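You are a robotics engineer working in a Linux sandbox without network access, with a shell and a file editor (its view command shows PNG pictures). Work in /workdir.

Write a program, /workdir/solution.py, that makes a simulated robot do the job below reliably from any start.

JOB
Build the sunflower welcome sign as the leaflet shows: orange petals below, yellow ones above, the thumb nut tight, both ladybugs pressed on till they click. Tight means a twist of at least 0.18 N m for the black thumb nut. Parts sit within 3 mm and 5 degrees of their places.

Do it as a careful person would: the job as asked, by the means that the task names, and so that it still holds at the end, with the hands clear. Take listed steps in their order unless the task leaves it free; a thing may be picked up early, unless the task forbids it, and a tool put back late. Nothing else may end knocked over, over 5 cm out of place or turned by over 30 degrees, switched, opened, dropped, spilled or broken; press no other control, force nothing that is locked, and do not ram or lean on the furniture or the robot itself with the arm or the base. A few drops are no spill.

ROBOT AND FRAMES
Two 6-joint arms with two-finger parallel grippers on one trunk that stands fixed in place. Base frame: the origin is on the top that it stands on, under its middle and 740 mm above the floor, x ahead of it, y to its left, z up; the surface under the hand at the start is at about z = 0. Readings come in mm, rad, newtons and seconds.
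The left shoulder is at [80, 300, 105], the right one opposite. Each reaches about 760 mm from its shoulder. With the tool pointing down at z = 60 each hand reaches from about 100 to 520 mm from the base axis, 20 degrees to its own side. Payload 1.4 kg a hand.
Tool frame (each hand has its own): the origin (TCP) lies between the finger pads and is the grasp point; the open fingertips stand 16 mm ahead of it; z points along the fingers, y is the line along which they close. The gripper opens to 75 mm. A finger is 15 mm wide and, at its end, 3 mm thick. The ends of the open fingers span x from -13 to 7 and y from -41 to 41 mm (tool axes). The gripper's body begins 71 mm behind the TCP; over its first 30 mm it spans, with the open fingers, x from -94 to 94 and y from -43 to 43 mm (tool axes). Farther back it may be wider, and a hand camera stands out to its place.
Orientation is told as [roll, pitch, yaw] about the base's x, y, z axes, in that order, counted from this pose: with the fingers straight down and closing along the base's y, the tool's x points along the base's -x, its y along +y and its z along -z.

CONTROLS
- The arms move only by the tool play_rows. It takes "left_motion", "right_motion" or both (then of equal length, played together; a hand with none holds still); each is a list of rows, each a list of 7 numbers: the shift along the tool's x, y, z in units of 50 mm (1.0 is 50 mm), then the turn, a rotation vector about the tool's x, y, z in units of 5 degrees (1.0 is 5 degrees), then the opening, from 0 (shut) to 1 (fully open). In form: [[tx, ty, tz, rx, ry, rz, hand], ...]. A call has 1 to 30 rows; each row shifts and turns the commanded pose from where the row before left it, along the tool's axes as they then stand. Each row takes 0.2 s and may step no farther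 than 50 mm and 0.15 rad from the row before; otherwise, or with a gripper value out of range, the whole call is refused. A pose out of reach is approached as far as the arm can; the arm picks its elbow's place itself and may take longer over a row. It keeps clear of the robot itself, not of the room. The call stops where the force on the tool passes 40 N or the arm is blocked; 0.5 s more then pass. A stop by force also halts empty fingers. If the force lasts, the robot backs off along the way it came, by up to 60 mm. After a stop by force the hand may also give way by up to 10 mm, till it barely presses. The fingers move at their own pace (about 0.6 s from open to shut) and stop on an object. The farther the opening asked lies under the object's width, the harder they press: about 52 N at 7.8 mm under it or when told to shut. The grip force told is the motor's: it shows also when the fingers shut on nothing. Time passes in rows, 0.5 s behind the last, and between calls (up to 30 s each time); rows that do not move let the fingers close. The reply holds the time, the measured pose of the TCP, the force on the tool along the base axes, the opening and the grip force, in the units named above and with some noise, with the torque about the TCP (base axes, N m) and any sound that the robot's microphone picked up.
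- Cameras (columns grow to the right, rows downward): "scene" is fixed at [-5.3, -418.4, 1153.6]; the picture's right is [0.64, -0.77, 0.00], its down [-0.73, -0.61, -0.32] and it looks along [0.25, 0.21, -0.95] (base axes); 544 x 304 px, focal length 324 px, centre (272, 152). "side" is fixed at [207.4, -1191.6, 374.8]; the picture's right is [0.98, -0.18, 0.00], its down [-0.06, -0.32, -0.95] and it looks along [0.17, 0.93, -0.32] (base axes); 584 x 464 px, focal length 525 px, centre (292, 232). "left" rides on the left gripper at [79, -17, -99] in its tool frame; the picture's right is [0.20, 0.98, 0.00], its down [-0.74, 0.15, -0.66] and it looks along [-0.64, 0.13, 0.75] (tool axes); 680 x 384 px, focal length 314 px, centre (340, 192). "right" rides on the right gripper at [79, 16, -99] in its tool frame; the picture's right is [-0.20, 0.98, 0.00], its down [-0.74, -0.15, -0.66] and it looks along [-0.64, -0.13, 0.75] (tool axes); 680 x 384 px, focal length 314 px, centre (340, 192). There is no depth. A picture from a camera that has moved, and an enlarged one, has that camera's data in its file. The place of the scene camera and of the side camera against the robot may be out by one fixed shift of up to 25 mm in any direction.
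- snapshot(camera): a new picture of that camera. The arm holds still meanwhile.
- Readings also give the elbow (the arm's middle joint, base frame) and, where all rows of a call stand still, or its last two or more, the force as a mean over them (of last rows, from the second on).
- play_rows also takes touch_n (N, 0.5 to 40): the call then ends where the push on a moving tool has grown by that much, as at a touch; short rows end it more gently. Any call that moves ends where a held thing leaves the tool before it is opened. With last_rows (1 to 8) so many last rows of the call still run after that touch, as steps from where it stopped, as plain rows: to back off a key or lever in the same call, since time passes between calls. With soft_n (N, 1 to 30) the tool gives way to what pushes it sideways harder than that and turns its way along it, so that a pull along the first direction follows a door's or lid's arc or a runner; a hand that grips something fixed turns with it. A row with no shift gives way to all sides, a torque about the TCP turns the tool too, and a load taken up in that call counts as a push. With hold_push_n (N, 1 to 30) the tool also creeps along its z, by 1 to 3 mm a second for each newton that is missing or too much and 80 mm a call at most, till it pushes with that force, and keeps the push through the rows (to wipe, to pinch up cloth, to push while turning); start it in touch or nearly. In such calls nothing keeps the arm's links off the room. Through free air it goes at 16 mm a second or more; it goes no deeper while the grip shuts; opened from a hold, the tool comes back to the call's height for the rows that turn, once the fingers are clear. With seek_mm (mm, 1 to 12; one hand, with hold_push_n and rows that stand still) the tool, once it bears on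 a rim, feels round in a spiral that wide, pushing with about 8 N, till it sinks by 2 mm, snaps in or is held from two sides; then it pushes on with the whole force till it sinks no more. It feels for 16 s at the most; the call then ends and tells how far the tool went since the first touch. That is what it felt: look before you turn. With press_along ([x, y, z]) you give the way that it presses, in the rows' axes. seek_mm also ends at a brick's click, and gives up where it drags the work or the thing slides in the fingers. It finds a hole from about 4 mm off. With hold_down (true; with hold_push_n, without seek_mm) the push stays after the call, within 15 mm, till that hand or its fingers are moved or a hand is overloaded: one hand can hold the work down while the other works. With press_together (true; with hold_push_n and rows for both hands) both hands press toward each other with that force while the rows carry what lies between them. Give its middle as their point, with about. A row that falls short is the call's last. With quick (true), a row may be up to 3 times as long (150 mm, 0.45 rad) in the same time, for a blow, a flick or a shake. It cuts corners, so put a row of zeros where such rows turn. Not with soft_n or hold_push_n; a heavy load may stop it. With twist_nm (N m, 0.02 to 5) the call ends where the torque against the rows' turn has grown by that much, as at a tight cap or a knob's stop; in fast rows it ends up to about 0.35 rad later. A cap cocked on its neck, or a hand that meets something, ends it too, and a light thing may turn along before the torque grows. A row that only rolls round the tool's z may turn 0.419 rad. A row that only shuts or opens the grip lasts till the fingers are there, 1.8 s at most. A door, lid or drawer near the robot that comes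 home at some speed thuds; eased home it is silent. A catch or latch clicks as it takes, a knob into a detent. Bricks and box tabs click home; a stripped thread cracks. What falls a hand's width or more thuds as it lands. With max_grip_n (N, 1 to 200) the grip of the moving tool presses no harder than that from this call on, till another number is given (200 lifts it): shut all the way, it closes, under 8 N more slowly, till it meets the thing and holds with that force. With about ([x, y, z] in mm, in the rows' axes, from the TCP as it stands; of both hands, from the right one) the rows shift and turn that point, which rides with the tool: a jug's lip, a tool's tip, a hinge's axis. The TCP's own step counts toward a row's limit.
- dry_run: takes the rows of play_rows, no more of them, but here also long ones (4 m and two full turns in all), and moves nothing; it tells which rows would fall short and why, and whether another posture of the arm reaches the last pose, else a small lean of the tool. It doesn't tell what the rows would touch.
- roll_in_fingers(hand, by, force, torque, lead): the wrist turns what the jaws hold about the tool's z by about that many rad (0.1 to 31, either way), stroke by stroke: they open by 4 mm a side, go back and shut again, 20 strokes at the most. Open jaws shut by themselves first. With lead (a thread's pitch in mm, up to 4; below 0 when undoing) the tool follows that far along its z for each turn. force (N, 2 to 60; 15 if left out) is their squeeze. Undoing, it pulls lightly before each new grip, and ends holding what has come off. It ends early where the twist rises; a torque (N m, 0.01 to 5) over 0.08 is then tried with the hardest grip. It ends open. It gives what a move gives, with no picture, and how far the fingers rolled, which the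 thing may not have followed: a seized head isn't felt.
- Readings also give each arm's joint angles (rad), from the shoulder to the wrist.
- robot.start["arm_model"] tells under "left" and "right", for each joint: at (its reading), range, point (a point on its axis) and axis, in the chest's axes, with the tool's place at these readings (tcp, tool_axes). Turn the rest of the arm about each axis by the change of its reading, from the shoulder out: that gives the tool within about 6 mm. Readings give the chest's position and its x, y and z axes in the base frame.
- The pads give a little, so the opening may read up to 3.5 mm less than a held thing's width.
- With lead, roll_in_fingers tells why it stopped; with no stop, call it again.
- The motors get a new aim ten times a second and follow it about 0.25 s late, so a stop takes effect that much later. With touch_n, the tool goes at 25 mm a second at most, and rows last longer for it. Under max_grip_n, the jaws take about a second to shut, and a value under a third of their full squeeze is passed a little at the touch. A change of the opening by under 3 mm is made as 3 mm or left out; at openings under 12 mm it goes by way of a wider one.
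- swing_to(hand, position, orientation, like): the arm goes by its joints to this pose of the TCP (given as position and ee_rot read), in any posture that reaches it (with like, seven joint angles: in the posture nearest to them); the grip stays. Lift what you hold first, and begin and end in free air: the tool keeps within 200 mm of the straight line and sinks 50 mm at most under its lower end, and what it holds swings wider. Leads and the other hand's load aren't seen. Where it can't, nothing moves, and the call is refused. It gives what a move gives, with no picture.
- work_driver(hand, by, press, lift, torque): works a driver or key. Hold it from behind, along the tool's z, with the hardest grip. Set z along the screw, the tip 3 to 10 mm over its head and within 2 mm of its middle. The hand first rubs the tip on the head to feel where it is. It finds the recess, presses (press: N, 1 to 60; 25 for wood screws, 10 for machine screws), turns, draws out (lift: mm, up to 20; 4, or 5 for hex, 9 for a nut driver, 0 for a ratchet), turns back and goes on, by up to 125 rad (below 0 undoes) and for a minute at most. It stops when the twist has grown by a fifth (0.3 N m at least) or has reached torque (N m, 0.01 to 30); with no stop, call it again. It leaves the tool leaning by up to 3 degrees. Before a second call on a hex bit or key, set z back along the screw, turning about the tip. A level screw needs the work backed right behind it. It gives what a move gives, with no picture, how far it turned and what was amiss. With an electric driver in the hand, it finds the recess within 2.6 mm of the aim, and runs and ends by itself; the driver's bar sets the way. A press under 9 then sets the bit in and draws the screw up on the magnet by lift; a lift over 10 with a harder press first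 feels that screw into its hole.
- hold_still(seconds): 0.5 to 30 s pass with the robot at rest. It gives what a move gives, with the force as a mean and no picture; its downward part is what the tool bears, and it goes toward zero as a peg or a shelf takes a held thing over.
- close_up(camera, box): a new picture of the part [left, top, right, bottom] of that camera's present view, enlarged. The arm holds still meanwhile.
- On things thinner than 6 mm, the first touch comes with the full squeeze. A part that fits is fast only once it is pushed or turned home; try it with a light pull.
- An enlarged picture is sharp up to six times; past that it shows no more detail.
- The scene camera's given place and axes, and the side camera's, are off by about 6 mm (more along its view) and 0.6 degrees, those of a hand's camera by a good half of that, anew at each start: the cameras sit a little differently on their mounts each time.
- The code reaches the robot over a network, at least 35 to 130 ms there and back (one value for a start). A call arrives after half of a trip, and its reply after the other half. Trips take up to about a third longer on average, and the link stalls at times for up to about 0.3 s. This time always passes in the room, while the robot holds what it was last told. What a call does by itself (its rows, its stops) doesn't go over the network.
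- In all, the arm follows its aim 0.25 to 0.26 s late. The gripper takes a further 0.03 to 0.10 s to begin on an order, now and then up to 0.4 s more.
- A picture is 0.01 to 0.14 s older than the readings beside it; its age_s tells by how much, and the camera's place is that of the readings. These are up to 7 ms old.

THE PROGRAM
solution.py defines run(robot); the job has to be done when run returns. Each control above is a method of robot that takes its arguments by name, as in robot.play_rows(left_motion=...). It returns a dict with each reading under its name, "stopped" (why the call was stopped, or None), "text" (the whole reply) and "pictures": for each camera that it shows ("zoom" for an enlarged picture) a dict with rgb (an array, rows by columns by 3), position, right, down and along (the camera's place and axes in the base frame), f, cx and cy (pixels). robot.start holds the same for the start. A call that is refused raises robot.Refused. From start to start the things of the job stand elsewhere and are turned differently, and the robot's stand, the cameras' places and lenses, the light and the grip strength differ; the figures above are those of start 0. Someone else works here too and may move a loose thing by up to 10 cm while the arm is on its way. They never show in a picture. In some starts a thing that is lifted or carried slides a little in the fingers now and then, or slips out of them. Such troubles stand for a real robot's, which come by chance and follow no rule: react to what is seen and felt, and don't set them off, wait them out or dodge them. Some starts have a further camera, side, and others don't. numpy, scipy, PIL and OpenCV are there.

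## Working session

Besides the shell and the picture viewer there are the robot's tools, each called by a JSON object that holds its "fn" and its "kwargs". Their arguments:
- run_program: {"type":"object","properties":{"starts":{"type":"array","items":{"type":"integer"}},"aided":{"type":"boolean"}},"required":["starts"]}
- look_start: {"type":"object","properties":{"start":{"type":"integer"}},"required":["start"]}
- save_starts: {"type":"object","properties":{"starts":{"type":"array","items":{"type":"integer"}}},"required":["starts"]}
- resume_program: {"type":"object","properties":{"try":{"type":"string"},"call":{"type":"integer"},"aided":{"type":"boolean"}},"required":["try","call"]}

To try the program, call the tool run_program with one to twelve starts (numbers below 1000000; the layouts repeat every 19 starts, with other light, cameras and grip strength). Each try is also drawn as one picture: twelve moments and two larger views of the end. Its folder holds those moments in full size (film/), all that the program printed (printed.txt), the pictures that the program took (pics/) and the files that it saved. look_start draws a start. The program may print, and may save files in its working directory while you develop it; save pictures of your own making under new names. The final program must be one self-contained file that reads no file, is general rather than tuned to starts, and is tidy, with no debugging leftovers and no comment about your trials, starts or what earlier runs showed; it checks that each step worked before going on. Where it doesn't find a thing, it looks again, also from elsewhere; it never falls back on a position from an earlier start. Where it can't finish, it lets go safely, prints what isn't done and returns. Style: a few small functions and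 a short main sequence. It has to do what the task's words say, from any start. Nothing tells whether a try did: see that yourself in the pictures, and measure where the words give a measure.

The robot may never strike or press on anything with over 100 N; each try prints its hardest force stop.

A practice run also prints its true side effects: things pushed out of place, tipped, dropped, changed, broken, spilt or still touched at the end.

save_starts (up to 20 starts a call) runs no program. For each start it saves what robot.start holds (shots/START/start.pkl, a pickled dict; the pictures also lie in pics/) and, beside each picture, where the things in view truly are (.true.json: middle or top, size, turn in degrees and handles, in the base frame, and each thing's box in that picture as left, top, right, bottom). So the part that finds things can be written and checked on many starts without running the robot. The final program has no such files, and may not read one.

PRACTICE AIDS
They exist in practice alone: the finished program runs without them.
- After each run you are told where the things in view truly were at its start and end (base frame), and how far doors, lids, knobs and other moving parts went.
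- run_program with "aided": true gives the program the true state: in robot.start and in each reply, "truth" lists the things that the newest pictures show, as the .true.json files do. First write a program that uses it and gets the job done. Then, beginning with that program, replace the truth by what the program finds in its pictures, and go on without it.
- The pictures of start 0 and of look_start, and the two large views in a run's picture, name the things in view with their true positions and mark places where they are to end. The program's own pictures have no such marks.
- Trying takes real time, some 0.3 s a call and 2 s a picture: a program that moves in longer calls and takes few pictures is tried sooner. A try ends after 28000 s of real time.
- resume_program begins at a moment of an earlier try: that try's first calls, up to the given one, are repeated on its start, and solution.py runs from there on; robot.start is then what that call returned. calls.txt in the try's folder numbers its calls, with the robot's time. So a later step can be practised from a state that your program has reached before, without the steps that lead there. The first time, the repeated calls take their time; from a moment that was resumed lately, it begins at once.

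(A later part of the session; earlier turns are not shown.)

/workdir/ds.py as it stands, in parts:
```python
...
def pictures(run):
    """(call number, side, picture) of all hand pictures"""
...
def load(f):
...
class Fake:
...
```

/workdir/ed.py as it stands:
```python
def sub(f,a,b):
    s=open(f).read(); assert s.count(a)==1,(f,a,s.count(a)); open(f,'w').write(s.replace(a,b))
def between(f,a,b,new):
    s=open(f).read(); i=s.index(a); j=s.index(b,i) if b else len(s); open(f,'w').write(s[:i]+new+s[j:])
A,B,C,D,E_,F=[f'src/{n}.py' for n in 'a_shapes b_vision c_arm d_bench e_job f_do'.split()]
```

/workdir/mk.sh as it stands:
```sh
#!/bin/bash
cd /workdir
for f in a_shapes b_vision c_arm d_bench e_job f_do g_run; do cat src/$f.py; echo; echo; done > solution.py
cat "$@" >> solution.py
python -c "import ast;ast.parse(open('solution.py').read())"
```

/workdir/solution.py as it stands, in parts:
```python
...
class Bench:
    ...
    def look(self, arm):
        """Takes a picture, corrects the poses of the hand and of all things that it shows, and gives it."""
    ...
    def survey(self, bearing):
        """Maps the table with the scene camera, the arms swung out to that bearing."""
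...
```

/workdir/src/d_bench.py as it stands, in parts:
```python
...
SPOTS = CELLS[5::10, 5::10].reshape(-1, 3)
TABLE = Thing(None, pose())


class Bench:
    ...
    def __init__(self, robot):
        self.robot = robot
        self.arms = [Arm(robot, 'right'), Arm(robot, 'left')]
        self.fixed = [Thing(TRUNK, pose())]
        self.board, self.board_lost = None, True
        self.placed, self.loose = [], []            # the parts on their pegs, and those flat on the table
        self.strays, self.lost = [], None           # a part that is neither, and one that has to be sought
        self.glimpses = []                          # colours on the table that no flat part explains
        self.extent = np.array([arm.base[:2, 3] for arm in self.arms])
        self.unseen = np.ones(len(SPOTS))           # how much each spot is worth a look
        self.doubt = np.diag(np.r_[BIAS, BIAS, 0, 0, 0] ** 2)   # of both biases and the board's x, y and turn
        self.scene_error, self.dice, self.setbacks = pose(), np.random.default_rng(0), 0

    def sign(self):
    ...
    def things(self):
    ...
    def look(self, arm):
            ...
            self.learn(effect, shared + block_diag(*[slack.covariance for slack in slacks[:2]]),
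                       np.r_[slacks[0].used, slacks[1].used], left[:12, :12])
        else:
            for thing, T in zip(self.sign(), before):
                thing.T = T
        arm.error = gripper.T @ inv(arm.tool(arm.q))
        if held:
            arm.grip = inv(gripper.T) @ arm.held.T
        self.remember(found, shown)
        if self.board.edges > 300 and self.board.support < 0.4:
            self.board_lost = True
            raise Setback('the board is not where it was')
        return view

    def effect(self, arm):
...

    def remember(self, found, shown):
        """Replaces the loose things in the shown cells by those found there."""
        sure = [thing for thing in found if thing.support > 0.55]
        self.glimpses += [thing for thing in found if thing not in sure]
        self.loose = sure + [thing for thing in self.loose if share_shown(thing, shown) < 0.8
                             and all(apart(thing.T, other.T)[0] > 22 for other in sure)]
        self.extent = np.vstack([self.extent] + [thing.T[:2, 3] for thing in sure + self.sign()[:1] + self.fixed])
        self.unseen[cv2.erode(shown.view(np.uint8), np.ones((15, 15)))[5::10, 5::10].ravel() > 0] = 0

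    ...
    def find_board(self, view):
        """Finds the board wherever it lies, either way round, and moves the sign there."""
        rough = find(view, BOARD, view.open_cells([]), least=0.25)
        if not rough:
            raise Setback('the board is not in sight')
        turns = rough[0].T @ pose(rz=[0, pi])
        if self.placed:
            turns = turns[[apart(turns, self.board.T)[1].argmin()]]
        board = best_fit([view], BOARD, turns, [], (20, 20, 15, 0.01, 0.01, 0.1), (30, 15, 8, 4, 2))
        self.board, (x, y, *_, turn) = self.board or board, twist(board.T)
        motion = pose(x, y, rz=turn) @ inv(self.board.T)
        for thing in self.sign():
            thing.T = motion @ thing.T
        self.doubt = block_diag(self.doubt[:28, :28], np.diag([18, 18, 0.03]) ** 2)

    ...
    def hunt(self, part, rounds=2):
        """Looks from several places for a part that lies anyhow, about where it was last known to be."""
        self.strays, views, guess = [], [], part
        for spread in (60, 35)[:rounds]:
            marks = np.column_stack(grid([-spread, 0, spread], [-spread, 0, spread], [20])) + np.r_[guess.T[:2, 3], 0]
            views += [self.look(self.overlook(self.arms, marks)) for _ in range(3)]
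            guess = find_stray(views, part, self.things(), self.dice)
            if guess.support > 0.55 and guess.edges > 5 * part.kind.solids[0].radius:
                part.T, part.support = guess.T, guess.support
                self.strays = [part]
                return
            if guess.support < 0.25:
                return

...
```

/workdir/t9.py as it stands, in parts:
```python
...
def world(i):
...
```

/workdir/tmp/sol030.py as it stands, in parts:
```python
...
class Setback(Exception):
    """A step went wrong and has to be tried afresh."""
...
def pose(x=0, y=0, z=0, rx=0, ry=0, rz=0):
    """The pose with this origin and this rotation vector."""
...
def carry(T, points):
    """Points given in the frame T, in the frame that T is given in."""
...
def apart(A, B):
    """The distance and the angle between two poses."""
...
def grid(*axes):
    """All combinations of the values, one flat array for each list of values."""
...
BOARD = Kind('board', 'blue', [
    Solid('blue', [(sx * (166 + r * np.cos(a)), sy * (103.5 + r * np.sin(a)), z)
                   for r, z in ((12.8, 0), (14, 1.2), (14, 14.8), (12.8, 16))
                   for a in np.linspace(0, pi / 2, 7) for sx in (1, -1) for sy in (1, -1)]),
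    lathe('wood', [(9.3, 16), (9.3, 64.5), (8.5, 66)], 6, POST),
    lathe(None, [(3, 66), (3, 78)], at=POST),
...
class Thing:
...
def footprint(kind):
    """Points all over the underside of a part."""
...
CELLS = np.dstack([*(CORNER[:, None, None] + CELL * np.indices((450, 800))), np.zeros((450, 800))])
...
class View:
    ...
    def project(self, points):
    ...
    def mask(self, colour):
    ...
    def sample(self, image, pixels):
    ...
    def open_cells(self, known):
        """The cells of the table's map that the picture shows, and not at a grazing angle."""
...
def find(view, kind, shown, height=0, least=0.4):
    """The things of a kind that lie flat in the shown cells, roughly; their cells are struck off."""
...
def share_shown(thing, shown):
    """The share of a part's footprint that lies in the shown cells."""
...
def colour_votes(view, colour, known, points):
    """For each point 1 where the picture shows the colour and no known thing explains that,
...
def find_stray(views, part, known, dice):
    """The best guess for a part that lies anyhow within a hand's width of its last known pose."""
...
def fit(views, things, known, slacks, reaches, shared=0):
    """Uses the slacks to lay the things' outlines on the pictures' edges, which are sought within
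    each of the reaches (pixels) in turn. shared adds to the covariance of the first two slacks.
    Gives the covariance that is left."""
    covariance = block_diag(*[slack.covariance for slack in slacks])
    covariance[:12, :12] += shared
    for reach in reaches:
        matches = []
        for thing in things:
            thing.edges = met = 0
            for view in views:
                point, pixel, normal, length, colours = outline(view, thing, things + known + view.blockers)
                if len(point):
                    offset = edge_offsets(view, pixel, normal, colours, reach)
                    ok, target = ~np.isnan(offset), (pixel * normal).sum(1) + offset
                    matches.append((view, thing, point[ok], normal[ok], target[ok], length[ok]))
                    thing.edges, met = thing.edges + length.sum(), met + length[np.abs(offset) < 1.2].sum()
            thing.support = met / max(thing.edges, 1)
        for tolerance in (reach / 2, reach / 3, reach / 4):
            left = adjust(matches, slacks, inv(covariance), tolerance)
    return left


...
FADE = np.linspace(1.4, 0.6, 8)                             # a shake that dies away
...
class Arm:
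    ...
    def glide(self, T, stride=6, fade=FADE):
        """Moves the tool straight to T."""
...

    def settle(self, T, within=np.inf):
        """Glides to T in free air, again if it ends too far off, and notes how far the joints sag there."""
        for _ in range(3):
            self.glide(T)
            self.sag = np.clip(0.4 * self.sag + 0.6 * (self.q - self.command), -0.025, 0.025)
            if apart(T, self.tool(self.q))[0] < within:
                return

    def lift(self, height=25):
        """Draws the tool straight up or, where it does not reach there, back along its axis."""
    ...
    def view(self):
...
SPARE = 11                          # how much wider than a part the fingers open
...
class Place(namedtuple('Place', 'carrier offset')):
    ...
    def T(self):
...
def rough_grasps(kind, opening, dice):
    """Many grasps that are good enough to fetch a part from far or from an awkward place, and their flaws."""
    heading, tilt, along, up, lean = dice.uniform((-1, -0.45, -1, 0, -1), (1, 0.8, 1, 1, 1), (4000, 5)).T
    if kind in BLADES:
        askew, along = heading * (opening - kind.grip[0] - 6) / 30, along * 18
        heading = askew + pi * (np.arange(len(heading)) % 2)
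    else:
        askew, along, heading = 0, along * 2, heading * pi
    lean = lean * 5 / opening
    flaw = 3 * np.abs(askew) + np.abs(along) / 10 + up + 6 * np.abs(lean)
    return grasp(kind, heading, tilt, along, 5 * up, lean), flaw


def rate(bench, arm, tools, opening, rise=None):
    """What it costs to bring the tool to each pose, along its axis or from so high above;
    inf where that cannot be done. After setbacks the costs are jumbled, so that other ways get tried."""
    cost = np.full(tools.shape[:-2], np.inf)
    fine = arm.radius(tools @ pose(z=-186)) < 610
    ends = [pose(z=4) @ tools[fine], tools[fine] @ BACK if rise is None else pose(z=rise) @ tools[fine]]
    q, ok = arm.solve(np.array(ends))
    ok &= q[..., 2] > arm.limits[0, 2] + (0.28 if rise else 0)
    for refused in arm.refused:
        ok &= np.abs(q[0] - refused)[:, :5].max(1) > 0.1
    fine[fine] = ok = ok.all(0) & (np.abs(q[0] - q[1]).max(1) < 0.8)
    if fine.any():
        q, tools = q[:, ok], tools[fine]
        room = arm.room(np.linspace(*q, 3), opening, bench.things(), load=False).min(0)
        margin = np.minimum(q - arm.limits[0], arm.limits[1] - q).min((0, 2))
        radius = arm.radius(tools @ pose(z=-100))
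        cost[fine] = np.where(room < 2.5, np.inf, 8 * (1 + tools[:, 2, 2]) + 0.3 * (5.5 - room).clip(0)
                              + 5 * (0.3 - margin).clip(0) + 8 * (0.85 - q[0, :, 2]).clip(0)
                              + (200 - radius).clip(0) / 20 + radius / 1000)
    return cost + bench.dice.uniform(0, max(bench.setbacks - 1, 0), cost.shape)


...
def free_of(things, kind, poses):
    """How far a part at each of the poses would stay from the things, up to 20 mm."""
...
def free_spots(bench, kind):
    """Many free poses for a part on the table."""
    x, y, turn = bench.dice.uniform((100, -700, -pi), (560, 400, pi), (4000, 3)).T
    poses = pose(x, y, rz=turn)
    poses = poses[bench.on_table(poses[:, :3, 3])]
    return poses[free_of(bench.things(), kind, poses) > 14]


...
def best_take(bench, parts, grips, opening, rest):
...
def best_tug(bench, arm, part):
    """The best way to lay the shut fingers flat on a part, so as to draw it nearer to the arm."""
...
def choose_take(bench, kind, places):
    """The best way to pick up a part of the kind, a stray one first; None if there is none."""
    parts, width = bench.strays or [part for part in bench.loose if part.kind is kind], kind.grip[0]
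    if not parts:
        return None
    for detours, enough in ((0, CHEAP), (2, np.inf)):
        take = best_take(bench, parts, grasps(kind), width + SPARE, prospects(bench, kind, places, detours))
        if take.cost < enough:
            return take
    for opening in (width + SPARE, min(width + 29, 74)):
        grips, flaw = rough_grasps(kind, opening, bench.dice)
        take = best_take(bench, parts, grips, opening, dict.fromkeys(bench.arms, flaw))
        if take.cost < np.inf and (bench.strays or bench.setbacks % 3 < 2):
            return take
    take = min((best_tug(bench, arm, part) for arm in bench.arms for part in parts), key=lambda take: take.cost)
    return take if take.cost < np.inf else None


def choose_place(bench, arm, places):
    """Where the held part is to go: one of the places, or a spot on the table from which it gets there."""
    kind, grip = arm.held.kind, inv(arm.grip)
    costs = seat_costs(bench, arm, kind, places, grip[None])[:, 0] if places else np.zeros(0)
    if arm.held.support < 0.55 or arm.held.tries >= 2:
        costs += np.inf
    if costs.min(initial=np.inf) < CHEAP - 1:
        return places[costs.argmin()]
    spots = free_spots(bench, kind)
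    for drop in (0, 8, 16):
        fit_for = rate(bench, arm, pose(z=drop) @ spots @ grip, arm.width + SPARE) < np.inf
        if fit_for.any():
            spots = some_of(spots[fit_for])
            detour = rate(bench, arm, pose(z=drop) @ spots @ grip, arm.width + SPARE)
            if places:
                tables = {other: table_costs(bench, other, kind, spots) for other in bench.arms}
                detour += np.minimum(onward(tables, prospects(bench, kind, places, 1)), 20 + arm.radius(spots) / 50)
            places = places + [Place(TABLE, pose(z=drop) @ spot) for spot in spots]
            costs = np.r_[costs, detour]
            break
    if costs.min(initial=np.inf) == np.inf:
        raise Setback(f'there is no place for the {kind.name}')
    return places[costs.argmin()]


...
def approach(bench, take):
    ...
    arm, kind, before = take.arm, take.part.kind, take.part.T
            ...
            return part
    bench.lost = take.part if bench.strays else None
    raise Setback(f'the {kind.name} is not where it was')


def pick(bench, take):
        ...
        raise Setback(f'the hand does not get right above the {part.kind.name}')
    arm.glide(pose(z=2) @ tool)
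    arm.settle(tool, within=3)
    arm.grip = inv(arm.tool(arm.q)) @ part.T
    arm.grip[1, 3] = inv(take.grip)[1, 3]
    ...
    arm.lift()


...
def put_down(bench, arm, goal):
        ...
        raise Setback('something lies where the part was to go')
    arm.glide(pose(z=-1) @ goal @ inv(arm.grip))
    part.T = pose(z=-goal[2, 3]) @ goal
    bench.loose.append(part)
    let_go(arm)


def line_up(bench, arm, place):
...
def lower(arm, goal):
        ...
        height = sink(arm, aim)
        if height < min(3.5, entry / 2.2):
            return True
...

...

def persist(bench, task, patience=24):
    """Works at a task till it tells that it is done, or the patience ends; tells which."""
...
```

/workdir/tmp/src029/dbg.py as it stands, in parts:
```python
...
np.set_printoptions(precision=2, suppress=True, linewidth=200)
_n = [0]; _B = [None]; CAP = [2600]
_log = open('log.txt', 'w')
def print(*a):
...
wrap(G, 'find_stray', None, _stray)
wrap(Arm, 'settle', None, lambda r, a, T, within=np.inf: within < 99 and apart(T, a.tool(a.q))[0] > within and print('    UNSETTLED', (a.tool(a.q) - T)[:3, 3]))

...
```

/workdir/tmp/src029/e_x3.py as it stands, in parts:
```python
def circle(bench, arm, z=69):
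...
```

```bash
cd /workdir; cp -r src tmp/src030; cat > tmp/e31.py <<'EOF'
from ed import *
# A: board alarm
sub(D, """        self.remember(found, shown)
        if self.board.edges > 300 and self.board.support < 0.4:
            self.board_lost = True
            raise Setback('the board is not where it was')
        return view
""", """        self.remember(view, found, shown)
        if self.board.support < 0.4 and (colour_votes(view, 'blue', known, carry(self.board.T, BOARD_TOP)) < 0).sum() > 12:
            self.board_lost = True
            raise Setback('the board is not where it was')
        return view
""")
sub(D, "TABLE = Thing(None, pose())\n", "BOARD_TOP = np.column_stack(grid(np.linspace(-170, 170, 18), np.linspace(-108, 108, 12), [16.5]))\nTABLE = Thing(None, pose())\n")
between(D, "    def remember(self", "        self.extent = np.vstack([self.extent]", '''    def remember(self, view, found, shown):
        """Adds the things found to the loose ones, and drops those that are plainly gone from the shown cells."""
        def gone(thing):
            top = carry(thing.T, footprint(thing.kind) + [0, 0, 6])
            return any(apart(thing.T, other.T)[0] < 22 for other in sure) or share_shown(thing, shown) > 0.8 and (
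                colour_votes(view, thing.kind.colour, self.sign() + self.strays + sure, top) > 0).mean() < 0.3

        sure = [thing for thing in found if thing.support > 0.55]
        self.glimpses += [thing for thing in found if thing not in sure]
        self.loose = sure + [thing for thing in self.loose if not gone(thing)]
''')
sub(D, "        self.remember(found, shown)\n", "        self.remember(view, found, shown)\n")
sub(D, """        rough = find(view, BOARD, view.open_cells([]), least=0.25)
        if not rough:
""", """        shown = view.open_cells([])
        for colour in {part.kind.colour for part in self.placed}:
            shown &= view.sample(view.mask(colour), view.project(CELLS)) == 0
        rough = find(view, BOARD, shown, least=0.2)
        if not rough:
""")
# E: hunt
sub(D, """            guess = find_stray(views, part, self.things(), self.dice)
            if guess.support > 0.55 and guess.edges > 5 * part.kind.solids[0].radius:
                part.T, part.support = guess.T, guess.support
                self.strays = [part]
                return
""", """            others = [thing for thing in self.things() if thing not in self.loose or thing.kind is not part.kind
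                      or apart(thing.T, part.T)[0] > 30]
            guess = find_stray(views, part, others, self.dice)
            if guess.support > 0.55 and guess.edges > 5 * part.kind.solids[0].radius:
                self.loose = [thing for thing in self.loose if thing in others]
                part.T, part.support = guess.T, guess.support
                (self.loose if part.T[2, 3] < 4 and part.T[2, 2] > 0.995 else self.strays).append(part)
                return
""")
sub(F, "    bench.lost = take.part if bench.strays else None\n", "    bench.lost = take.part\n")
# D: shunned spots
sub(D, "        self.glimpses = []                          # colours on the table that no flat part explains\n",
 "        self.glimpses = []                          # colours on the table that no flat part explains\n"
 "        self.shunned = []                           # where something unknown was felt on the table\n")
sub(E_, "    return poses[free_of(bench.things(), kind, poses) > 14]", "    return poses[free_of(bench.things() + bench.shunned, kind, poses) > 14]")
sub(F, """    arm.glide(pose(z=-1) @ goal @ inv(arm.grip))
""", """    arm.glide(pose(z=-1) @ goal @ inv(arm.grip))
    if part.T[2, 3] > goal[2, 3] + 7:
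        bench.shunned.append(Thing(part.kind, goal))
        arm.lift()
        raise Setback('the part does not get down to the table')
""")
# F
sub(F, "min(3.5, entry / 2.2)", "min(3.5, entry - 4.2)")
# B, C
sub(E_, """    for refused in arm.refused:
        ok &= np.abs(q[0] - refused)[:, :5].max(1) > 0.1
    fine[fine] = ok = ok.all(0) & (np.abs(q[0] - q[1]).max(1) < 0.8)
    if fine.any():
        q, tools = q[:, ok], tools[fine]
""", """    refusals = np.abs(q[0, :, None] - np.reshape(arm.refused, (-1, 6)))[..., :5].max(2)
    fine[fine] = ok = ok.all(0) & (np.abs(q[0] - q[1]).max(1) < 0.8) & (refusals > 0.1).all(1)
    if fine.any():
        q, tools, shyness = q[:, ok], tools[fine], 8 * (0.35 - refusals[ok]).clip(0).sum(1)
""")
sub(E_, "+ (200 - radius).clip(0) / 20 + radius / 1000)", "+ (200 - radius).clip(0) / 20 + radius / 1000 + shyness)")
sub(E_, "bench.dice.uniform(0, max(bench.setbacks - 1, 0), cost.shape)", "bench.dice.uniform(0, np.clip(bench.setbacks - 1, 0, 1.5), cost.shape)")
sub(F, "patience=24", "patience=40")
# H
sub(E_, "flaw = 3 * np.abs(askew) + np.abs(along)", "flaw = (3 + 8 * np.abs(tilt)) * np.abs(askew) + np.abs(along)")
between(E_, "    for opening in (width + SPARE, min(width + 29, 74)):", "def choose_place", '''    takes = []
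    for opening in (width + SPARE, min(width + 29, 74)):
        grips, flaw = rough_grasps(kind, opening, bench.dice)
        takes.append(best_take(bench, parts, grips, opening, dict.fromkeys(bench.arms, flaw + (opening - width) / 20)))
    dislike = 20 if bench.strays else -10 if bench.setbacks % 3 == 2 else 5.5
    takes += [best_tug(bench, arm, part) for arm in bench.arms for part in parts]
    take = min(takes, key=lambda take: take.cost + dislike * (take.opening == 0))
    return take if take.cost < np.inf else None


''')
sub(C, "def settle(self, T, within=np.inf):", "def settle(self, T, within=np.inf, fade=FADE):")
sub(C, "            self.glide(T)\n", "            self.glide(T, fade=fade)\n")
sub(F, """    arm.glide(pose(z=2) @ tool)
    arm.settle(tool, within=3)
""", """    arm.glide(pose(z=2) @ tool, fade=FADE[3:])
    arm.settle(tool, 3, FADE[3:])
""")
sub('src/dbg.py', "lambda r, a, T, within=np.inf: within", "lambda r, a, T, within=np.inf, fade=0: within")
sub('src/dbg.py', "CAP = [2600]", "CAP = [3800]")
EOF
PYTHONPATH=. python tmp/e31.py && ./mk.sh src/dbg.py src/e_full.py; cat ds.py; cat t39.py; ls runs/030_start1 | head -30; ls runs/030_start1/pics | tail -5
```

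```text
from ld import *
import glob, json, cv2
def pictures(run):
    """(call number, side, picture) of all hand pictures"""
    calls=[l.split() for l in open(run+'/calls.txt')]
    snaps=[int(c[0]) for c in calls if c[3]=='snapshot']
    pics=[f for f in glob.glob(run+'/pics/*.json') if f.endswith(('right.json','left.json','scene.json','side.json')) and '/000_' not in f]
    pics.sort(key=lambda f:int(os.path.basename(f).split('_')[0]))
    assert len(pics)==len(snaps),(len(pics),len(snaps))
    for c,f in zip(snaps,pics):
        if f.endswith(('right.json','left.json')): yield c,int(f.endswith('left.json')),f
def load(f):
    p=json.load(open(f)); p['rgb']=cv2.imread(f[:-4]+'png')[...,::-1].copy(); return p
def cks(run): return sorted(int(s.split('ck')[-1][:-4]) for s in glob.glob(run+'/ck*.pkl'))
class Fake:
    def __init__(s,p,side): s.p,s.side=p,side
    def snapshot(s,camera): return {'pictures':{camera:s.p}}
def lasts(g,run):
    """bench at each checkpoint, with the arm and the picture taken right before it"""
    P={c:(a,f) for c,a,f in pictures(run)}
    for c in cks(run):
        if c in P:
            b=ck(g,f'{run}/ck{c}.pkl'); arm=b.arms[P[c][0]]
            if arm.held: continue
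            arm.robot=Fake(load(P[c][1]),arm.side)
            yield c,b,arm
def firsts(g,run):
    """bench at each checkpoint, with the arm set for the first hand picture after it"""
    P=list(pictures(run)); C=cks(run)
    for c,nxt in zip(C,C[1:]+[10**6]):
        k=[p for p in P if c<p[0]<=nxt]
        if not k: continue
        b=ck(g,f'{run}/ck{c}.pkl')
        if any(a.held for a in b.arms): continue
        p=load(k[0][2]); arm=b.arms[k[0][1]]; arm.robot=Fake(p,arm.side); arm.width=56
        arm.q=arm.solve(g['nominal_camera'](p)@np.linalg.inv(arm.mount))[0]
        yield c,b,arm
import sys; from ds import *
g=world('tmp/sol030.py')
for s in sys.argv[1:]:
    run=f'runs/030_start{s}'; last=None; ev=[]
    for c in cks(run):
        b=ck(g,f'{run}/ck{c}.pkl')
        cnt=[sum(t.kind is k for t in b.loose+b.placed+b.strays+[a.held for a in b.arms if a.held]) for k in g['PARTS']]
        if last and sum(last[0]) and cnt!=last[0]:
            now=b.loose+b.placed+b.strays+[a.held for a in b.arms if a.held]
            gone=[(t.kind.name[:2],*g['xyt'](t.T)[:2].astype(int).tolist()) for t in last[1] if cnt[g['PARTS'].index(t.kind)]<last[0][g['PARTS'].index(t.kind)] and all(g['apart'](t.T,o.T)[0]>22 for o in now if o.kind is t.kind)]
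            new=[(t.kind.name[:2],*g['xyt'](t.T)[:2].astype(int).tolist()) for t in b.loose if cnt[g['PARTS'].index(t.kind)]>last[0][g['PARTS'].index(t.kind)] and all(g['apart'](t.T,o.T)[0]>22 for o in last[1] if o.kind is t.kind)]
            ev.append(f"{c}:"+''.join(map(str,cnt))+(f' -{gone}' if gone else '')+(f' +{new}' if new else ''))
        elif not last or not sum(last[0]): ev.append(''.join(map(str,cnt)))
        last=cnt,list(b.loose)
    print(s,' | '.join(ev[:16]).replace("'",""))
calls.txt
ck110.pkl
ck121.pkl
ck134.pkl
ck145.pkl
ck158.pkl
ck170.pkl
ck187.pkl
ck2.pkl
ck200.pkl
ck210.pkl
ck222.pkl
ck239.pkl
ck253.pkl
ck255.pkl
ck266.pkl
ck272.pkl
ck282.pkl
ck301.pkl
ck313.pkl
ck326.pkl
ck339.pkl
ck349.pkl
ck362.pkl
ck376.pkl
ck388.pkl
ck398.pkl
ck410.pkl
ck423.pkl
ck435.pkl
813_zoom.png
814_zoom.json
814_zoom.png
815_zoom.json
815_zoom.png
```

```bash
cd /workdir; cat > tmp/e31b.py <<'EOF'
from ed import *
between(D, "            others = [thing for thing in self.things() if thing not in self.loose", "            if guess.support < 0.25:", """            doubles = [thing for thing in self.loose if thing.kind is part.kind and apart(thing.T, part.T)[0] < 30]
            guess = find_stray(views, part, [thing for thing in self.things() if thing not in doubles], self.dice)
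            if guess.support > 0.55 and guess.edges > 5 * part.kind.solids[0].radius:
                part.T, part.support = guess.T, guess.support
                if part.T[2, 3] > 4 or part.T[2, 2] < 0.995:
                    self.loose, self.strays = [thing for thing in self.loose if thing not in doubles], [part]
                elif not doubles:
                    self.loose.append(part)
                return
""")
EOF
PYTHONPATH=. python tmp/e31b.py && ./mk.sh src/dbg.py src/e_full.py
cat > t40.py <<'EOF'
import sys; from ds import *
g=world('solution.py')
class Z:
    def __init__(s,scene,files): s.start={'pictures':{'scene':scene}}; s.files=iter(files)
    def close_up(s,**k): return {'pictures':{'zoom':load(next(s.files))}}
for s in sys.argv[1:]:
    run=f'runs/030_start{s}'
    calls=[l.split() for l in open(run+'/calls.txt')]
    zc=[int(c[0]) for c in calls if c[3]=='close_up']
    zs=sorted(glob.glob(run+'/pics/*zoom.json'),key=lambda f:int(os.path.basename(f).split('_')[0]))
    assert len(zs)==len(zc)
    C=cks(run)
    for k in list(range(18,len(zs),9))[:3]:
        c=min([x for x in C if x>=zc[k+8]])
        b=ck(g,f'{run}/ck{c}.pkl'); b.shunned=[]; old=b.board.T
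        b.robot=Z(b.robot._scene,zs[k:k+9]); b.park=lambda *a:None; b.board_lost=True
        try: b.survey(1.1); print(s,c,len(b.placed),'moved',g['tw'](np.linalg.inv(old)@b.board.T),round(b.board.support,2),len(b.loose))
        except g['Setback'] as e: print(s,c,'FAIL',e,b.board.support)
EOF
OMP_NUM_THREADS=1 python t40.py 1 4 5 9 13 8 | grep -v fit
```

```text
1 501 11 moved [-2.7  1.3 -0.   0.  -0.   0.5] 0.91 6
1 512 11 moved [-2.7  1.4 -0.   0.  -0.   0.5] 0.9 7
1 523 11 moved [-2.7  1.3 -0.   0.  -0.   0.5] 0.91 6
4 816 17 moved [ 0.7  2.2  0.   0.  -0.  -0.1] 0.96 2
4 827 17 moved [ 0.6  2.5  0.   0.  -0.  -0.1] 0.96 2
4 838 17 moved [ 0.7  2.2  0.   0.  -0.  -0.1] 0.96 2
5 874 18 moved [ 0.1  1.7  0.   0.  -0.  -0. ] 0.93 1
5 885 18 moved [ 0.1  1.9  0.   0.  -0.   0. ] 0.94 1
5 896 18 moved [ 0.1  1.8  0.   0.  -0.  -0. ] 0.94 1
9 933 17 moved [ 0.9 -0.6  0.  -0.   0.  -0.3] 0.92 2
9 944 17 moved [ 0.9 -0.5  0.  -0.   0.  -0.3] 0.93 2
9 955 17 moved [ 1.  -0.5  0.  -0.   0.  -0.3] 0.92 2
13 153 3 moved [ 0.7 -2.4 -0.   0.   0.  -0.3] 0.83 14
13 909 17 moved [ 6.4 -1.4 -0.  -0.   0.  -1.2] 0.98 1
13 920 17 moved [ 6.3 -1.3 -0.  -0.   0.  -1.3] 0.98 1
8 249 FAIL the board is not where it was 0.37374921931959953
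8 249 3 moved [-0.1  0.1  0.  -0.   0.   0. ] 0.79 16
8 249 3 moved [ 0.2 -0.2  0.  -0.   0.  -0. ] 0.96 16
```

```bash
cd /workdir; cat > t41.py <<'EOF'
import sys; from ds import *
g=world('solution.py'); g['draw']=lambda *a:None; g['print']=lambda *a:None
pose=g['pose']
def allasts(run):
    P={c:(a,f) for c,a,f in pictures(run)}
    for c in cks(run):
        if c in P: yield c,P[c]
for s in sys.argv[1:]:
    run=f'runs/030_start{s}'
    for c,(a,f) in allasts(run):
        out=[]
        for shift in (0,25,60):
            b=ck(g,f'{run}/ck{c}.pkl'); arm=b.arms[a]; b.shunned=[]
            if not b.board_lost and (c%5 or not b.placed): break
            arm.robot=Fake(load(f),arm.side); was=b.board_lost
            for t in b.sign(): t.T=pose(shift*.7,shift*.7)@t.T
            cv=g['colour_votes']; n=[-1]
            def spy(view,colour,known,points):
                r=cv(view,colour,known,points)
                if colour=='blue': n[0]=(int((r<0).sum()))
                return r
            g['colour_votes']=spy
            try: b.look(arm); r='ok'
            except g['Setback']: r='ALARM'
            g['colour_votes']=cv
            out.append(f'{r} {b.board.support:.2f}/{b.board.edges:.0f} n{n[0]}')
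        if out: print(s,c,was,' | '.join(out),flush=True)
EOF
(OMP_NUM_THREADS=1 python t41.py 1 4 5 > tmp/o1.txt &  OMP_NUM_THREADS=1 python t41.py 9 13 > tmp/o2.txt; wait); cat tmp/o1.txt tmp/o2.txt
```

```text
1 110 False ok 0.90/896 n-1 | ALARM 0.02/1069 n19 | ALARM 0.01/1203 n37
1 491 True ok 0.32/347 n6 | ok 0.04/361 n4 | ALARM 0.02/426 n26
4 165 False ok 0.92/1039 n-1 | ALARM 0.01/993 n27 | ALARM 0.01/1177 n41
4 190 False ok 0.98/773 n-1 | ALARM 0.02/958 n27 | ALARM 0.01/1120 n42
4 800 False ok 0.95/712 n-1 | ALARM 0.02/777 n14 | ALARM 0.02/782 n18
4 806 True ok 0.40/597 n6 | ALARM 0.01/622 n20 | ALARM 0.01/641 n24
5 110 False ok 0.98/1061 n-1 | ALARM 0.06/1134 n24 | ALARM 0.03/1263 n40
5 135 False ok 0.93/1108 n-1 | ALARM 0.20/1199 n26 | ALARM 0.02/1305 n39
5 315 False ok 0.95/914 n-1 | ALARM 0.00/873 n44 | ALARM 0.01/885 n58
5 530 False ok 0.94/913 n-1 | ALARM 0.00/1194 n26 | ALARM 0.01/1168 n40
5 864 True ok 0.02/327 n4 | ok 0.00/279 n12 | ALARM 0.00/342 n18
9 95 False ok 0.97/1402 n-1 | ALARM 0.00/1512 n23 | ALARM 0.02/1537 n35
9 130 False ok 0.99/975 n-1 | ALARM 0.00/914 n20 | ALARM 0.02/931 n33
9 160 False ok 0.98/852 n-1 | ok 0.00/878 n11 | ALARM 0.00/720 n21
9 205 False ok 0.97/1049 n-1 | ALARM 0.01/1211 n25 | ALARM 0.00/1088 n33
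9 525 False ok 0.97/953 n-1 | ALARM 0.00/948 n23 | ALARM 0.01/864 n39
9 590 False ok 0.98/732 n-1 | ALARM 0.00/722 n21 | ALARM 0.00/709 n31
9 640 False ok 0.96/788 n-1 | ALARM 0.00/804 n26 | ALARM 0.00/848 n39
9 700 False ok 0.96/586 n-1 | ALARM 0.01/597 n26 | ALARM 0.01/600 n32
9 923 True ok 0.29/323 n5 | ALARM 0.00/436 n19 | ALARM 0.00/443 n39
13 85 False ok 0.92/1271 n-1 | ALARM 0.02/1219 n27 | ALARM 0.02/1013 n40
13 126 True ok 0.35/425 n0 | ok 0.04/494 n8 | ALARM 0.02/679 n19
13 280 False ok 0.95/678 n-1 | ALARM 0.01/910 n27 | ALARM 0.02/1000 n40
13 545 False ok 0.91/729 n-1 | ALARM 0.01/737 n27 | ALARM 0.01/801 n50
13 580 False ok 0.94/721 n-1 | ALARM 0.00/715 n29 | ALARM 0.01/793 n47
13 815 False ok 0.00/0 n0 | ok 0.00/0 n0 | ok 0.00/0 n0
13 835 False ok 0.00/0 n0 | ok 0.00/0 n0 | ok 0.00/0 n0
13 899 True ok 0.34/380 n1 | ok 0.02/527 n7 | ALARM 0.01/554 n16
```

```bash
cd /workdir; for d in runs/030_*; do echo -n "$d: "; grep -E "^  seat|sits|DONE|stroke" $d/log.txt | awk '/DONE seed disc/{on=1} /DONE tight/{on=0} on' | grep -E "sits|stroke" | sed -E 's/.*sits ([0-9.]+) \[[^]]*\] ([0-9.]+) ([0-9]+)/SITS \1 \2\/\3;/; s/.*nut \[[^]]*\] ([0-9.]+) .*/\1/' | tr '\n' ' '; echo; done; grep -h -E "^  seat" runs/030_start2/log.txt | tail -6
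```

```text
runs/030_start0: SITS 1.9 0.77/200; 0.52 0.56 0.53 0.63 0.58 0.6 0.61 0.5 0.58 0.56 0.6 0.67 
runs/030_start1: 
runs/030_start10: SITS 2.8 0.68/203; 0.73 0.67 0.7 0.69 0.65 0.69 0.66 0.54 0.74 0.75 0.68 0.58 0.62 
runs/030_start13: SITS 0.8 0.69/196; 0.55 0.59 0.61 0.61 0.55 0.59 0.51 0.58 0.56 0.53 0.56 0.67 0.56 
runs/030_start2: SITS 1.9 0.69/193; 0.71 0.62 0.71 0.63 0.61 0.66 0.62 0.66 0.65 0.67 0.6 0.61 0.68 0.73 
runs/030_start3: SITS 6.1 0.43/205; SITS 16.3 0.78/205; SITS 2.0 0.5/204; SITS 0.9 0.76/204; 0.49 0.4 0.42 0.51 0.45 0.48 0.42 0.52 0.42 0.43 0.36 0.63 0.64 
runs/030_start4: SITS 2.5 0.77/184; 0.63 0.68 0.7 0.71 0.56 0.6 0.65 0.55 0.59 0.65 0.63 0.55 0.66 
runs/030_start5: SITS 2.1 0.65/201; 0.48 0.43 0.54 0.62 0.51 0.49 0.5 0.44 0.4 0.42 0.44 0.43 
runs/030_start6: SITS 1.9 0.69/185; 0.64 0.57 0.58 0.58 0.57 0.61 0.54 0.6 0.51 0.55 0.55 0.72 0.74 
runs/030_start7: 
runs/030_start8: 
runs/030_start9: SITS 1.9 0.66/198; 0.58 0.61 0.55 0.58 0.63 0.6 0.58 0.57 0.62 0.61 0.57 0.7 0.7 0.68 
  seat [ 336. -267.   44.    0.   90.] grip [ -0.  -1.  15.  11. -90.] 0.99 t 1600.4
  seat [ 337. -267.   73.    0.   30.] grip [ -0.   1.   5.  11. -30.] 0.89 t 1681.5
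  seat [ 265. -432.   16.    0. -108.] grip [-5. -0.  3. 12.  0.] 0.95 t 2168.1
  seat [ 405. -433.   16.    0.  -72.] grip [-6. -0.  1.  0.  0.] 0.94 t 2326.4
  seat [ 264. -432.   28.    0.   30.] grip [  0.   0.   4.  11. -60.] 0.87 t 2441.9
  seat [ 405. -434.   27.    0.   90.] grip [ -2.   2.   2.   0. -30.] 0.76 t 2598.5
```

```bash
cd /workdir; cat > t42.py <<'EOF'
import sys; from ds import *
g=world('solution.py'); g['draw']=lambda *a:None; g['print']=lambda *a:None
pose=g['pose']; tiles=[]
for s in sys.argv[1:]:
    run=f'runs/030_start{s}'
    P={c:(a,f) for c,a,f in pictures(run)}
    for c in cks(run):
        if c not in P: continue
        b=ck(g,f'{run}/ck{c}.pkl'); a,f=P[c]; arm=b.arms[a]; b.shunned=[]
        if arm.held or len(b.placed) not in (14,15): continue
        nut=[t for t in b.placed+b.strays if t.kind is g['NUT']]
        fake=not nut
        if fake:
            if b.loose and b.board_lost: continue
            nut=[g['Thing'](g['NUT'],b.board.T@g['FLOWER']@pose(z=72.5))]
        nut=nut[0]
        if nut in b.placed: b.placed.remove(nut)
        b.strays=[nut]
        arm.robot=Fake(load(f),arm.side)
        view=b.look(arm)
        point,pixel,normal,length,colours=g['outline'](view,nut,b.sign()+[nut]+view.blockers)
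        if not len(point): continue
        o=g['edge_offsets'](view,pixel,normal,colours,2); o3=g['edge_offsets'](view,pixel,normal,colours,3)
        print(s,c,'FAKE' if fake else '',round(nut.support,2),int(nut.edges),[round(length[np.abs(x)<t].sum()/length.sum(),2) for x,t in ((o,1.2),(o,1.6),(o,2.2),(o3,3.2))])
        m=pixel.mean(0).astype(int); x0,y0=max(m[0]-55,0),max(m[1]-55,0)
        im=np.zeros((110,110,3),np.uint8); cr=view.rgb[y0:y0+110,x0:x0+110,::-1]; im[:cr.shape[0],:cr.shape[1]]=(255*(cr/255)**.6)
        im=cv2.resize(im,None,fx=3,fy=3,interpolation=cv2.INTER_CUBIC)
        for p,oo in zip(pixel,o): cv2.circle(im,tuple(int(v) for v in (p-[x0,y0]+.5)*3),1,(255,255,0) if abs(oo)<1.2 else (0,255,255) if abs(oo)<3 else (255,0,255),-1)
        tiles.append(im[::-1,::-1])
while len(tiles)%5: tiles.append(0*tiles[0])
cv2.imwrite('tmp/m.png',np.vstack([np.hstack(tiles[i:i+5]) for i in range(0,min(len(tiles),15),5)]))
EOF
OMP_NUM_THREADS=1 python t42.py 3 0 5 9 10 2 4 6 13
```

```text
3 575 FAKE 0.13 225 [np.float64(0.14), np.float64(0.17), np.float64(0.23), np.float64(0.23)]
3 614  0.46 202 [np.float64(0.47), np.float64(0.57), np.float64(0.65), np.float64(0.69)]
3 675  0.52 202 [np.float64(0.51), np.float64(0.63), np.float64(0.79), np.float64(0.9)]
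3 689  0.83 108 [np.float64(0.81), np.float64(0.85), np.float64(0.9), np.float64(0.91)]
0 631 FAKE 0.11 216 [np.float64(0.11), np.float64(0.14), np.float64(0.15), np.float64(0.16)]
0 657  0.72 200 [np.float64(0.74), np.float64(0.79), np.float64(0.84), np.float64(0.91)]
5 557 FAKE 0.05 210 [np.float64(0.08), np.float64(0.08), np.float64(0.08), np.float64(0.08)]
5 582  0.64 201 [np.float64(0.63), np.float64(0.65), np.float64(0.72), np.float64(0.76)]
9 669 FAKE 0.05 213 [np.float64(0.05), np.float64(0.05), np.float64(0.06), np.float64(0.08)]
9 700  0.71 199 [np.float64(0.68), np.float64(0.72), np.float64(0.8), np.float64(0.9)]
10 568 FAKE 0.12 220 [np.float64(0.13), np.float64(0.16), np.float64(0.18), np.float64(0.21)]
10 596  0.64 204 [np.float64(0.68), np.float64(0.8), np.float64(0.88), np.float64(0.91)]
2 626 FAKE 0.0 200 [np.float64(0.0), np.float64(0.0), np.float64(0.0), np.float64(0.0)]
2 652  0.69 193 [np.float64(0.69), np.float64(0.75), np.float64(0.83), np.float64(0.85)]
4 558 FAKE 0.02 193 [np.float64(0.02), np.float64(0.02), np.float64(0.02), np.float64(0.02)]
4 582  0.77 184 [np.float64(0.75), np.float64(0.81), np.float64(0.9), np.float64(0.9)]
6 566 FAKE 0.0 203 [np.float64(0.0), np.float64(0.0), np.float64(0.0), np.float64(0.0)]
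6 590  0.71 185 [np.float64(0.66), np.float64(0.82), np.float64(0.87), np.float64(0.88)]
13 545 FAKE 0.0 206 [np.float64(0.0), np.float64(0.0), np.float64(0.0), np.float64(0.0)]
13 580  0.71 196 [np.float64(0.68), np.float64(0.78), np.float64(0.81), np.float64(0.81)]
```

View /workdir/tmp/m.png

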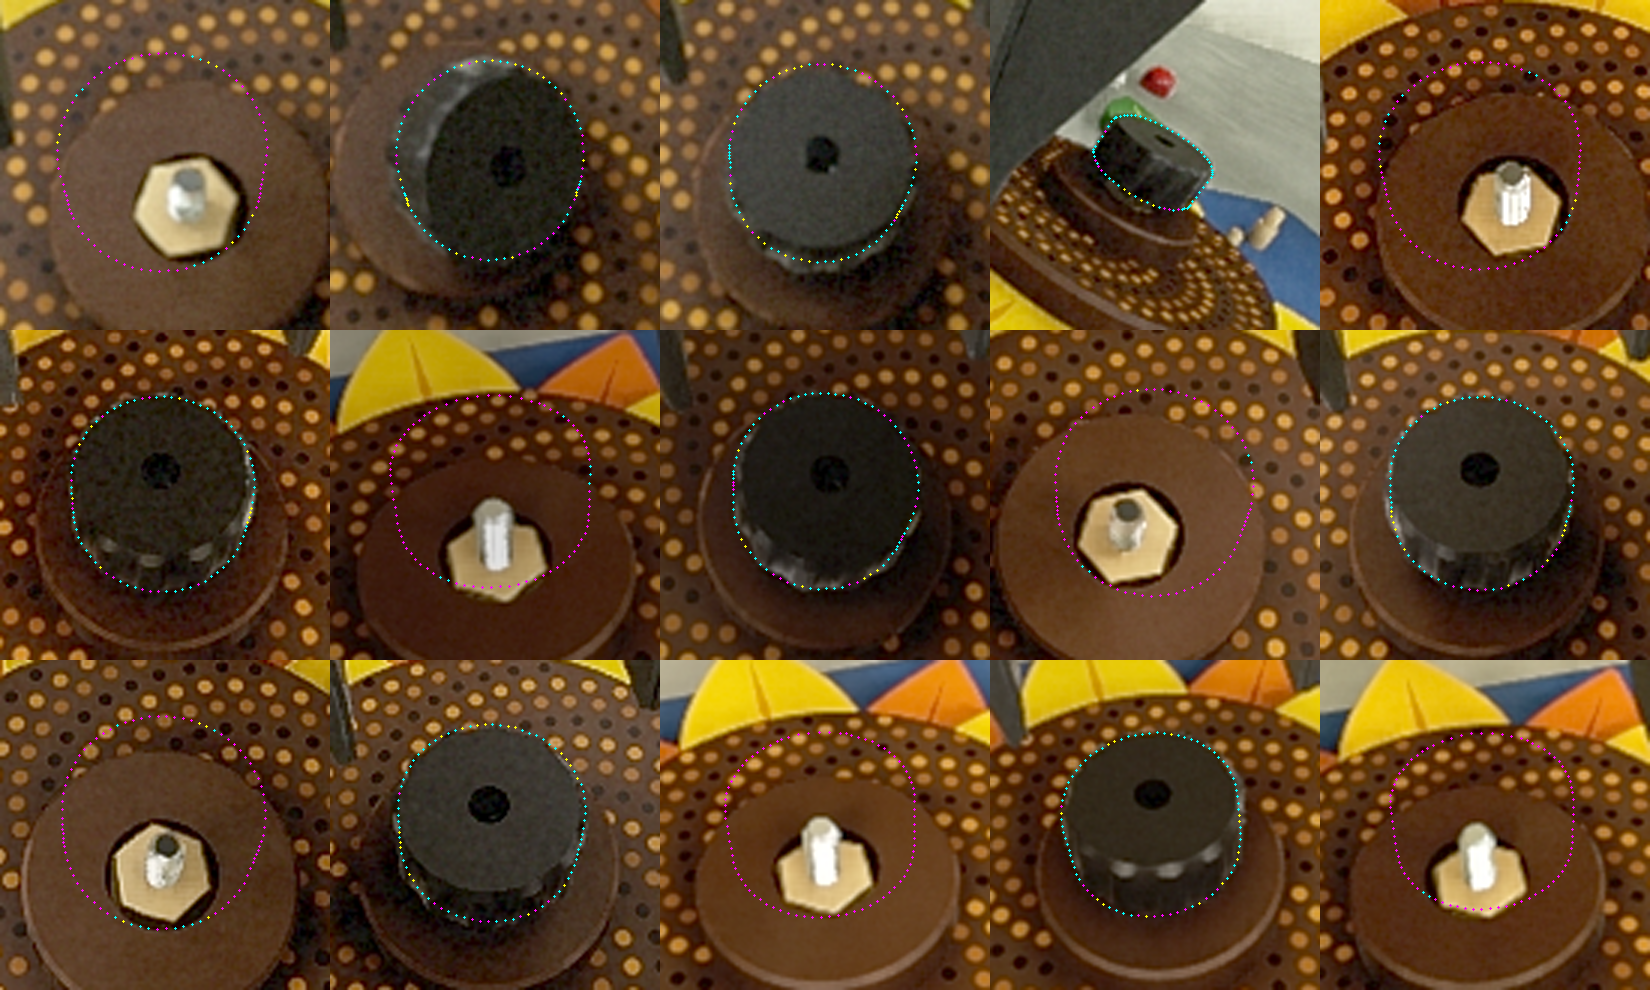

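```bash
cd /workdir; grep -B8 -A8 "did not get the nut" runs/030_start5/log.txt | cut -c1-260; grep -n -B3 -A12 "did not get the nut" runs/030_start5/log.txt | grep checkpoint; sed -n 1,3p runs/030_start5/calls.txt
```

```text
== checkpoint 615
   fit112 [ 0.1  0.2 -0.  -0.   0.  -0. ] [-0.1  0.  -0.   0.   0.  -0. ] bo0.84/606 or0.95/71 or0.96/97 or1.00/46 or1.00/106 or1.00/166 ye1.00/87 ye0.95/44 ye1.00/91 ye1.00/58 ye0.95/243 ye1.00/220 se0.94/622 th0.62/248
    stroke False 31 {'twist_nm': 0.12} J6 -1.66 1.56 T [-0.03, 0.08, 0.08] nut [ 0.  -0.1 70.6] 0.62 [ 297. -323.   -0.    0.  -87.] 1655.4
== checkpoint 626
   fit113 [ 0.   0.  -0.1 -0.  -0.  -0. ] [-0.  0. -0.  0. -0. -0.] bo0.76/598 or0.95/71 or0.95/91 or1.00/48 or0.98/106 or0.95/156 ye1.00/77 ye0.85/44 ye1.00/89 ye1.00/58 ye0.96/242 ye1.00/221 se0.94/605 th0.51/248
    stroke False 31 {'twist_nm': 0.12} J6 -1.66 1.56 T [-0.01, -0.05, 0.06] nut [ 0.1 -0.  70.1] 0.51 [ 297. -323.   -0.    0.  -87.] 1689.7
== checkpoint 637
   fit114 [ 0.  -0.1 -0.4  0.   0.  -0. ] [-0. -0. -0. -0.  0. -0.] bo0.75/601 or0.97/71 or0.96/97 or0.95/49 or1.00/106 or0.96/160 ye1.00/77 ye0.89/42 ye1.00/89 ye1.00/58 ye0.98/239 ye1.00/221 se0.91/614 th0.50/248
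Trying again: the fingers did not get the nut
== checkpoint 645
   fit115 [ 0.  -0.2 -0.3 -0.1  0.  -0. ] [ 0.  -0.1 -0.   0.   0.  -0. ] bo0.76/602 or1.00/71 or0.95/91 or0.95/51 or0.97/109 or0.98/151 ye1.00/72 ye0.92/52 ye1.00/91 ye1.00/52 ye0.98/243 ye1.00/219 se0.88/582 th0.49/247
    stroke False 31 {'twist_nm': 0.12} J6 -1.66 1.57 T [-0.01, -0.21, 0.08] nut [ 0.   0.1 69.6] 0.49 [ 297. -323.   -0.    0.  -87.] 1744.9
== checkpoint 658
   fit116 [ 0.   0.1  0.1 -0.1 -0.  -0. ] [-0.  0.  0.  0.  0. -0.] bo0.79/602 or0.97/71 or0.96/97 or0.95/46 or1.00/109 or0.96/173 ye1.00/82 ye0.86/46 ye1.00/93 ye1.00/58 ye0.98/243 ye0.99/220 se0.93/617 th0.50/247
    stroke False 31 {'twist_nm': 0.12} J6 -1.66 1.57 T [-0.09, 0.21, 0.06] nut [ 0.   0.1 69. ] 0.5 [ 297. -323.   -0.    0.  -87.] 1782.6
== checkpoint 670
   fit117 [-0.3 -0.  -0.1 -0.  -0.  -0.1] [ 0.1  0.  -0.   0.  -0.  -0.1] bo0.79/602 or0.97/71 or0.95/93 or0.89/46 or1.00/107 or0.96/163 ye1.00/78 ye0.93/56 ye0.98/97 ye1.00/59 ye0.98/247 ye1.00/221 se0.92/600 th0.44/249
308-== checkpoint 637
311-== checkpoint 645
314-== checkpoint 658
317-== checkpoint 670
320-== checkpoint 682
1 1.3 s swing_to
2 2.6 s swing_to
3 2.7 s snapshot
```

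```bash
cd /workdir; cat > tmp/e31c.py <<'EOF'
from ed import *
sub(B, """                    thing.edges, met = thing.edges + length.sum(), met + length[np.abs(offset) < 1.2].sum()
""", """                    close = np.abs(offset) < np.where(colours == 'jet', 1.7, 1.2)       # the nut is knurled
                    thing.edges, met = thing.edges + length.sum(), met + length[close].sum()
""")
EOF
PYTHONPATH=. python tmp/e31c.py && ./mk.sh src/dbg.py src/e_full.py; ls tmp/*.png pics | head -60; ls runs/030_start2/ | grep -v -e ck -e '^f[0-9]'; ls runs/001*/pics 2>/dev/null | head -30
```

```text
tmp/a.png
tmp/b.png
tmp/bug.png
tmp/c.png
tmp/disc.png
tmp/leaf.png
tmp/m.png
tmp/nut.png
tmp/orange.png
tmp/post.png
tmp/star.png
tmp/yellow.png

pics:
calls.txt
film
film.png
hunt49.pkl
hunt54.pkl
log.txt
pics
printed.txt
solution.py
```

```bash
cd /workdir; ls runs | head -8; python - <<'EOF'
import cv2,glob,numpy as np,os
fs=sorted(glob.glob('runs/030_start2/pics/*zoom.png'),key=lambda f:int(os.path.basename(f).split('_')[0]))
print(len(fs),cv2.imread(fs[0]).shape)
fs2=sorted(glob.glob('runs/00[1-3]*/pics/*zoom.png'))
print(fs2[:20])
ims=[cv2.resize(cv2.imread(f),(480,300)) for f in fs2[:12]]
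while len(ims)%4: ims.append(0*ims[0])
cv2.imwrite('tmp/m.png',np.vstack([np.hstack(ims[i:i+4]) for i in range(0,len(ims),4)]))
EOF
```

```text
002_start1
003_start0
004_start0
005_start0
006_start0
007_start0
008_start0
009_start0
18 (304, 544, 3)
['runs/003_start0/pics/001_zoom.png']
```

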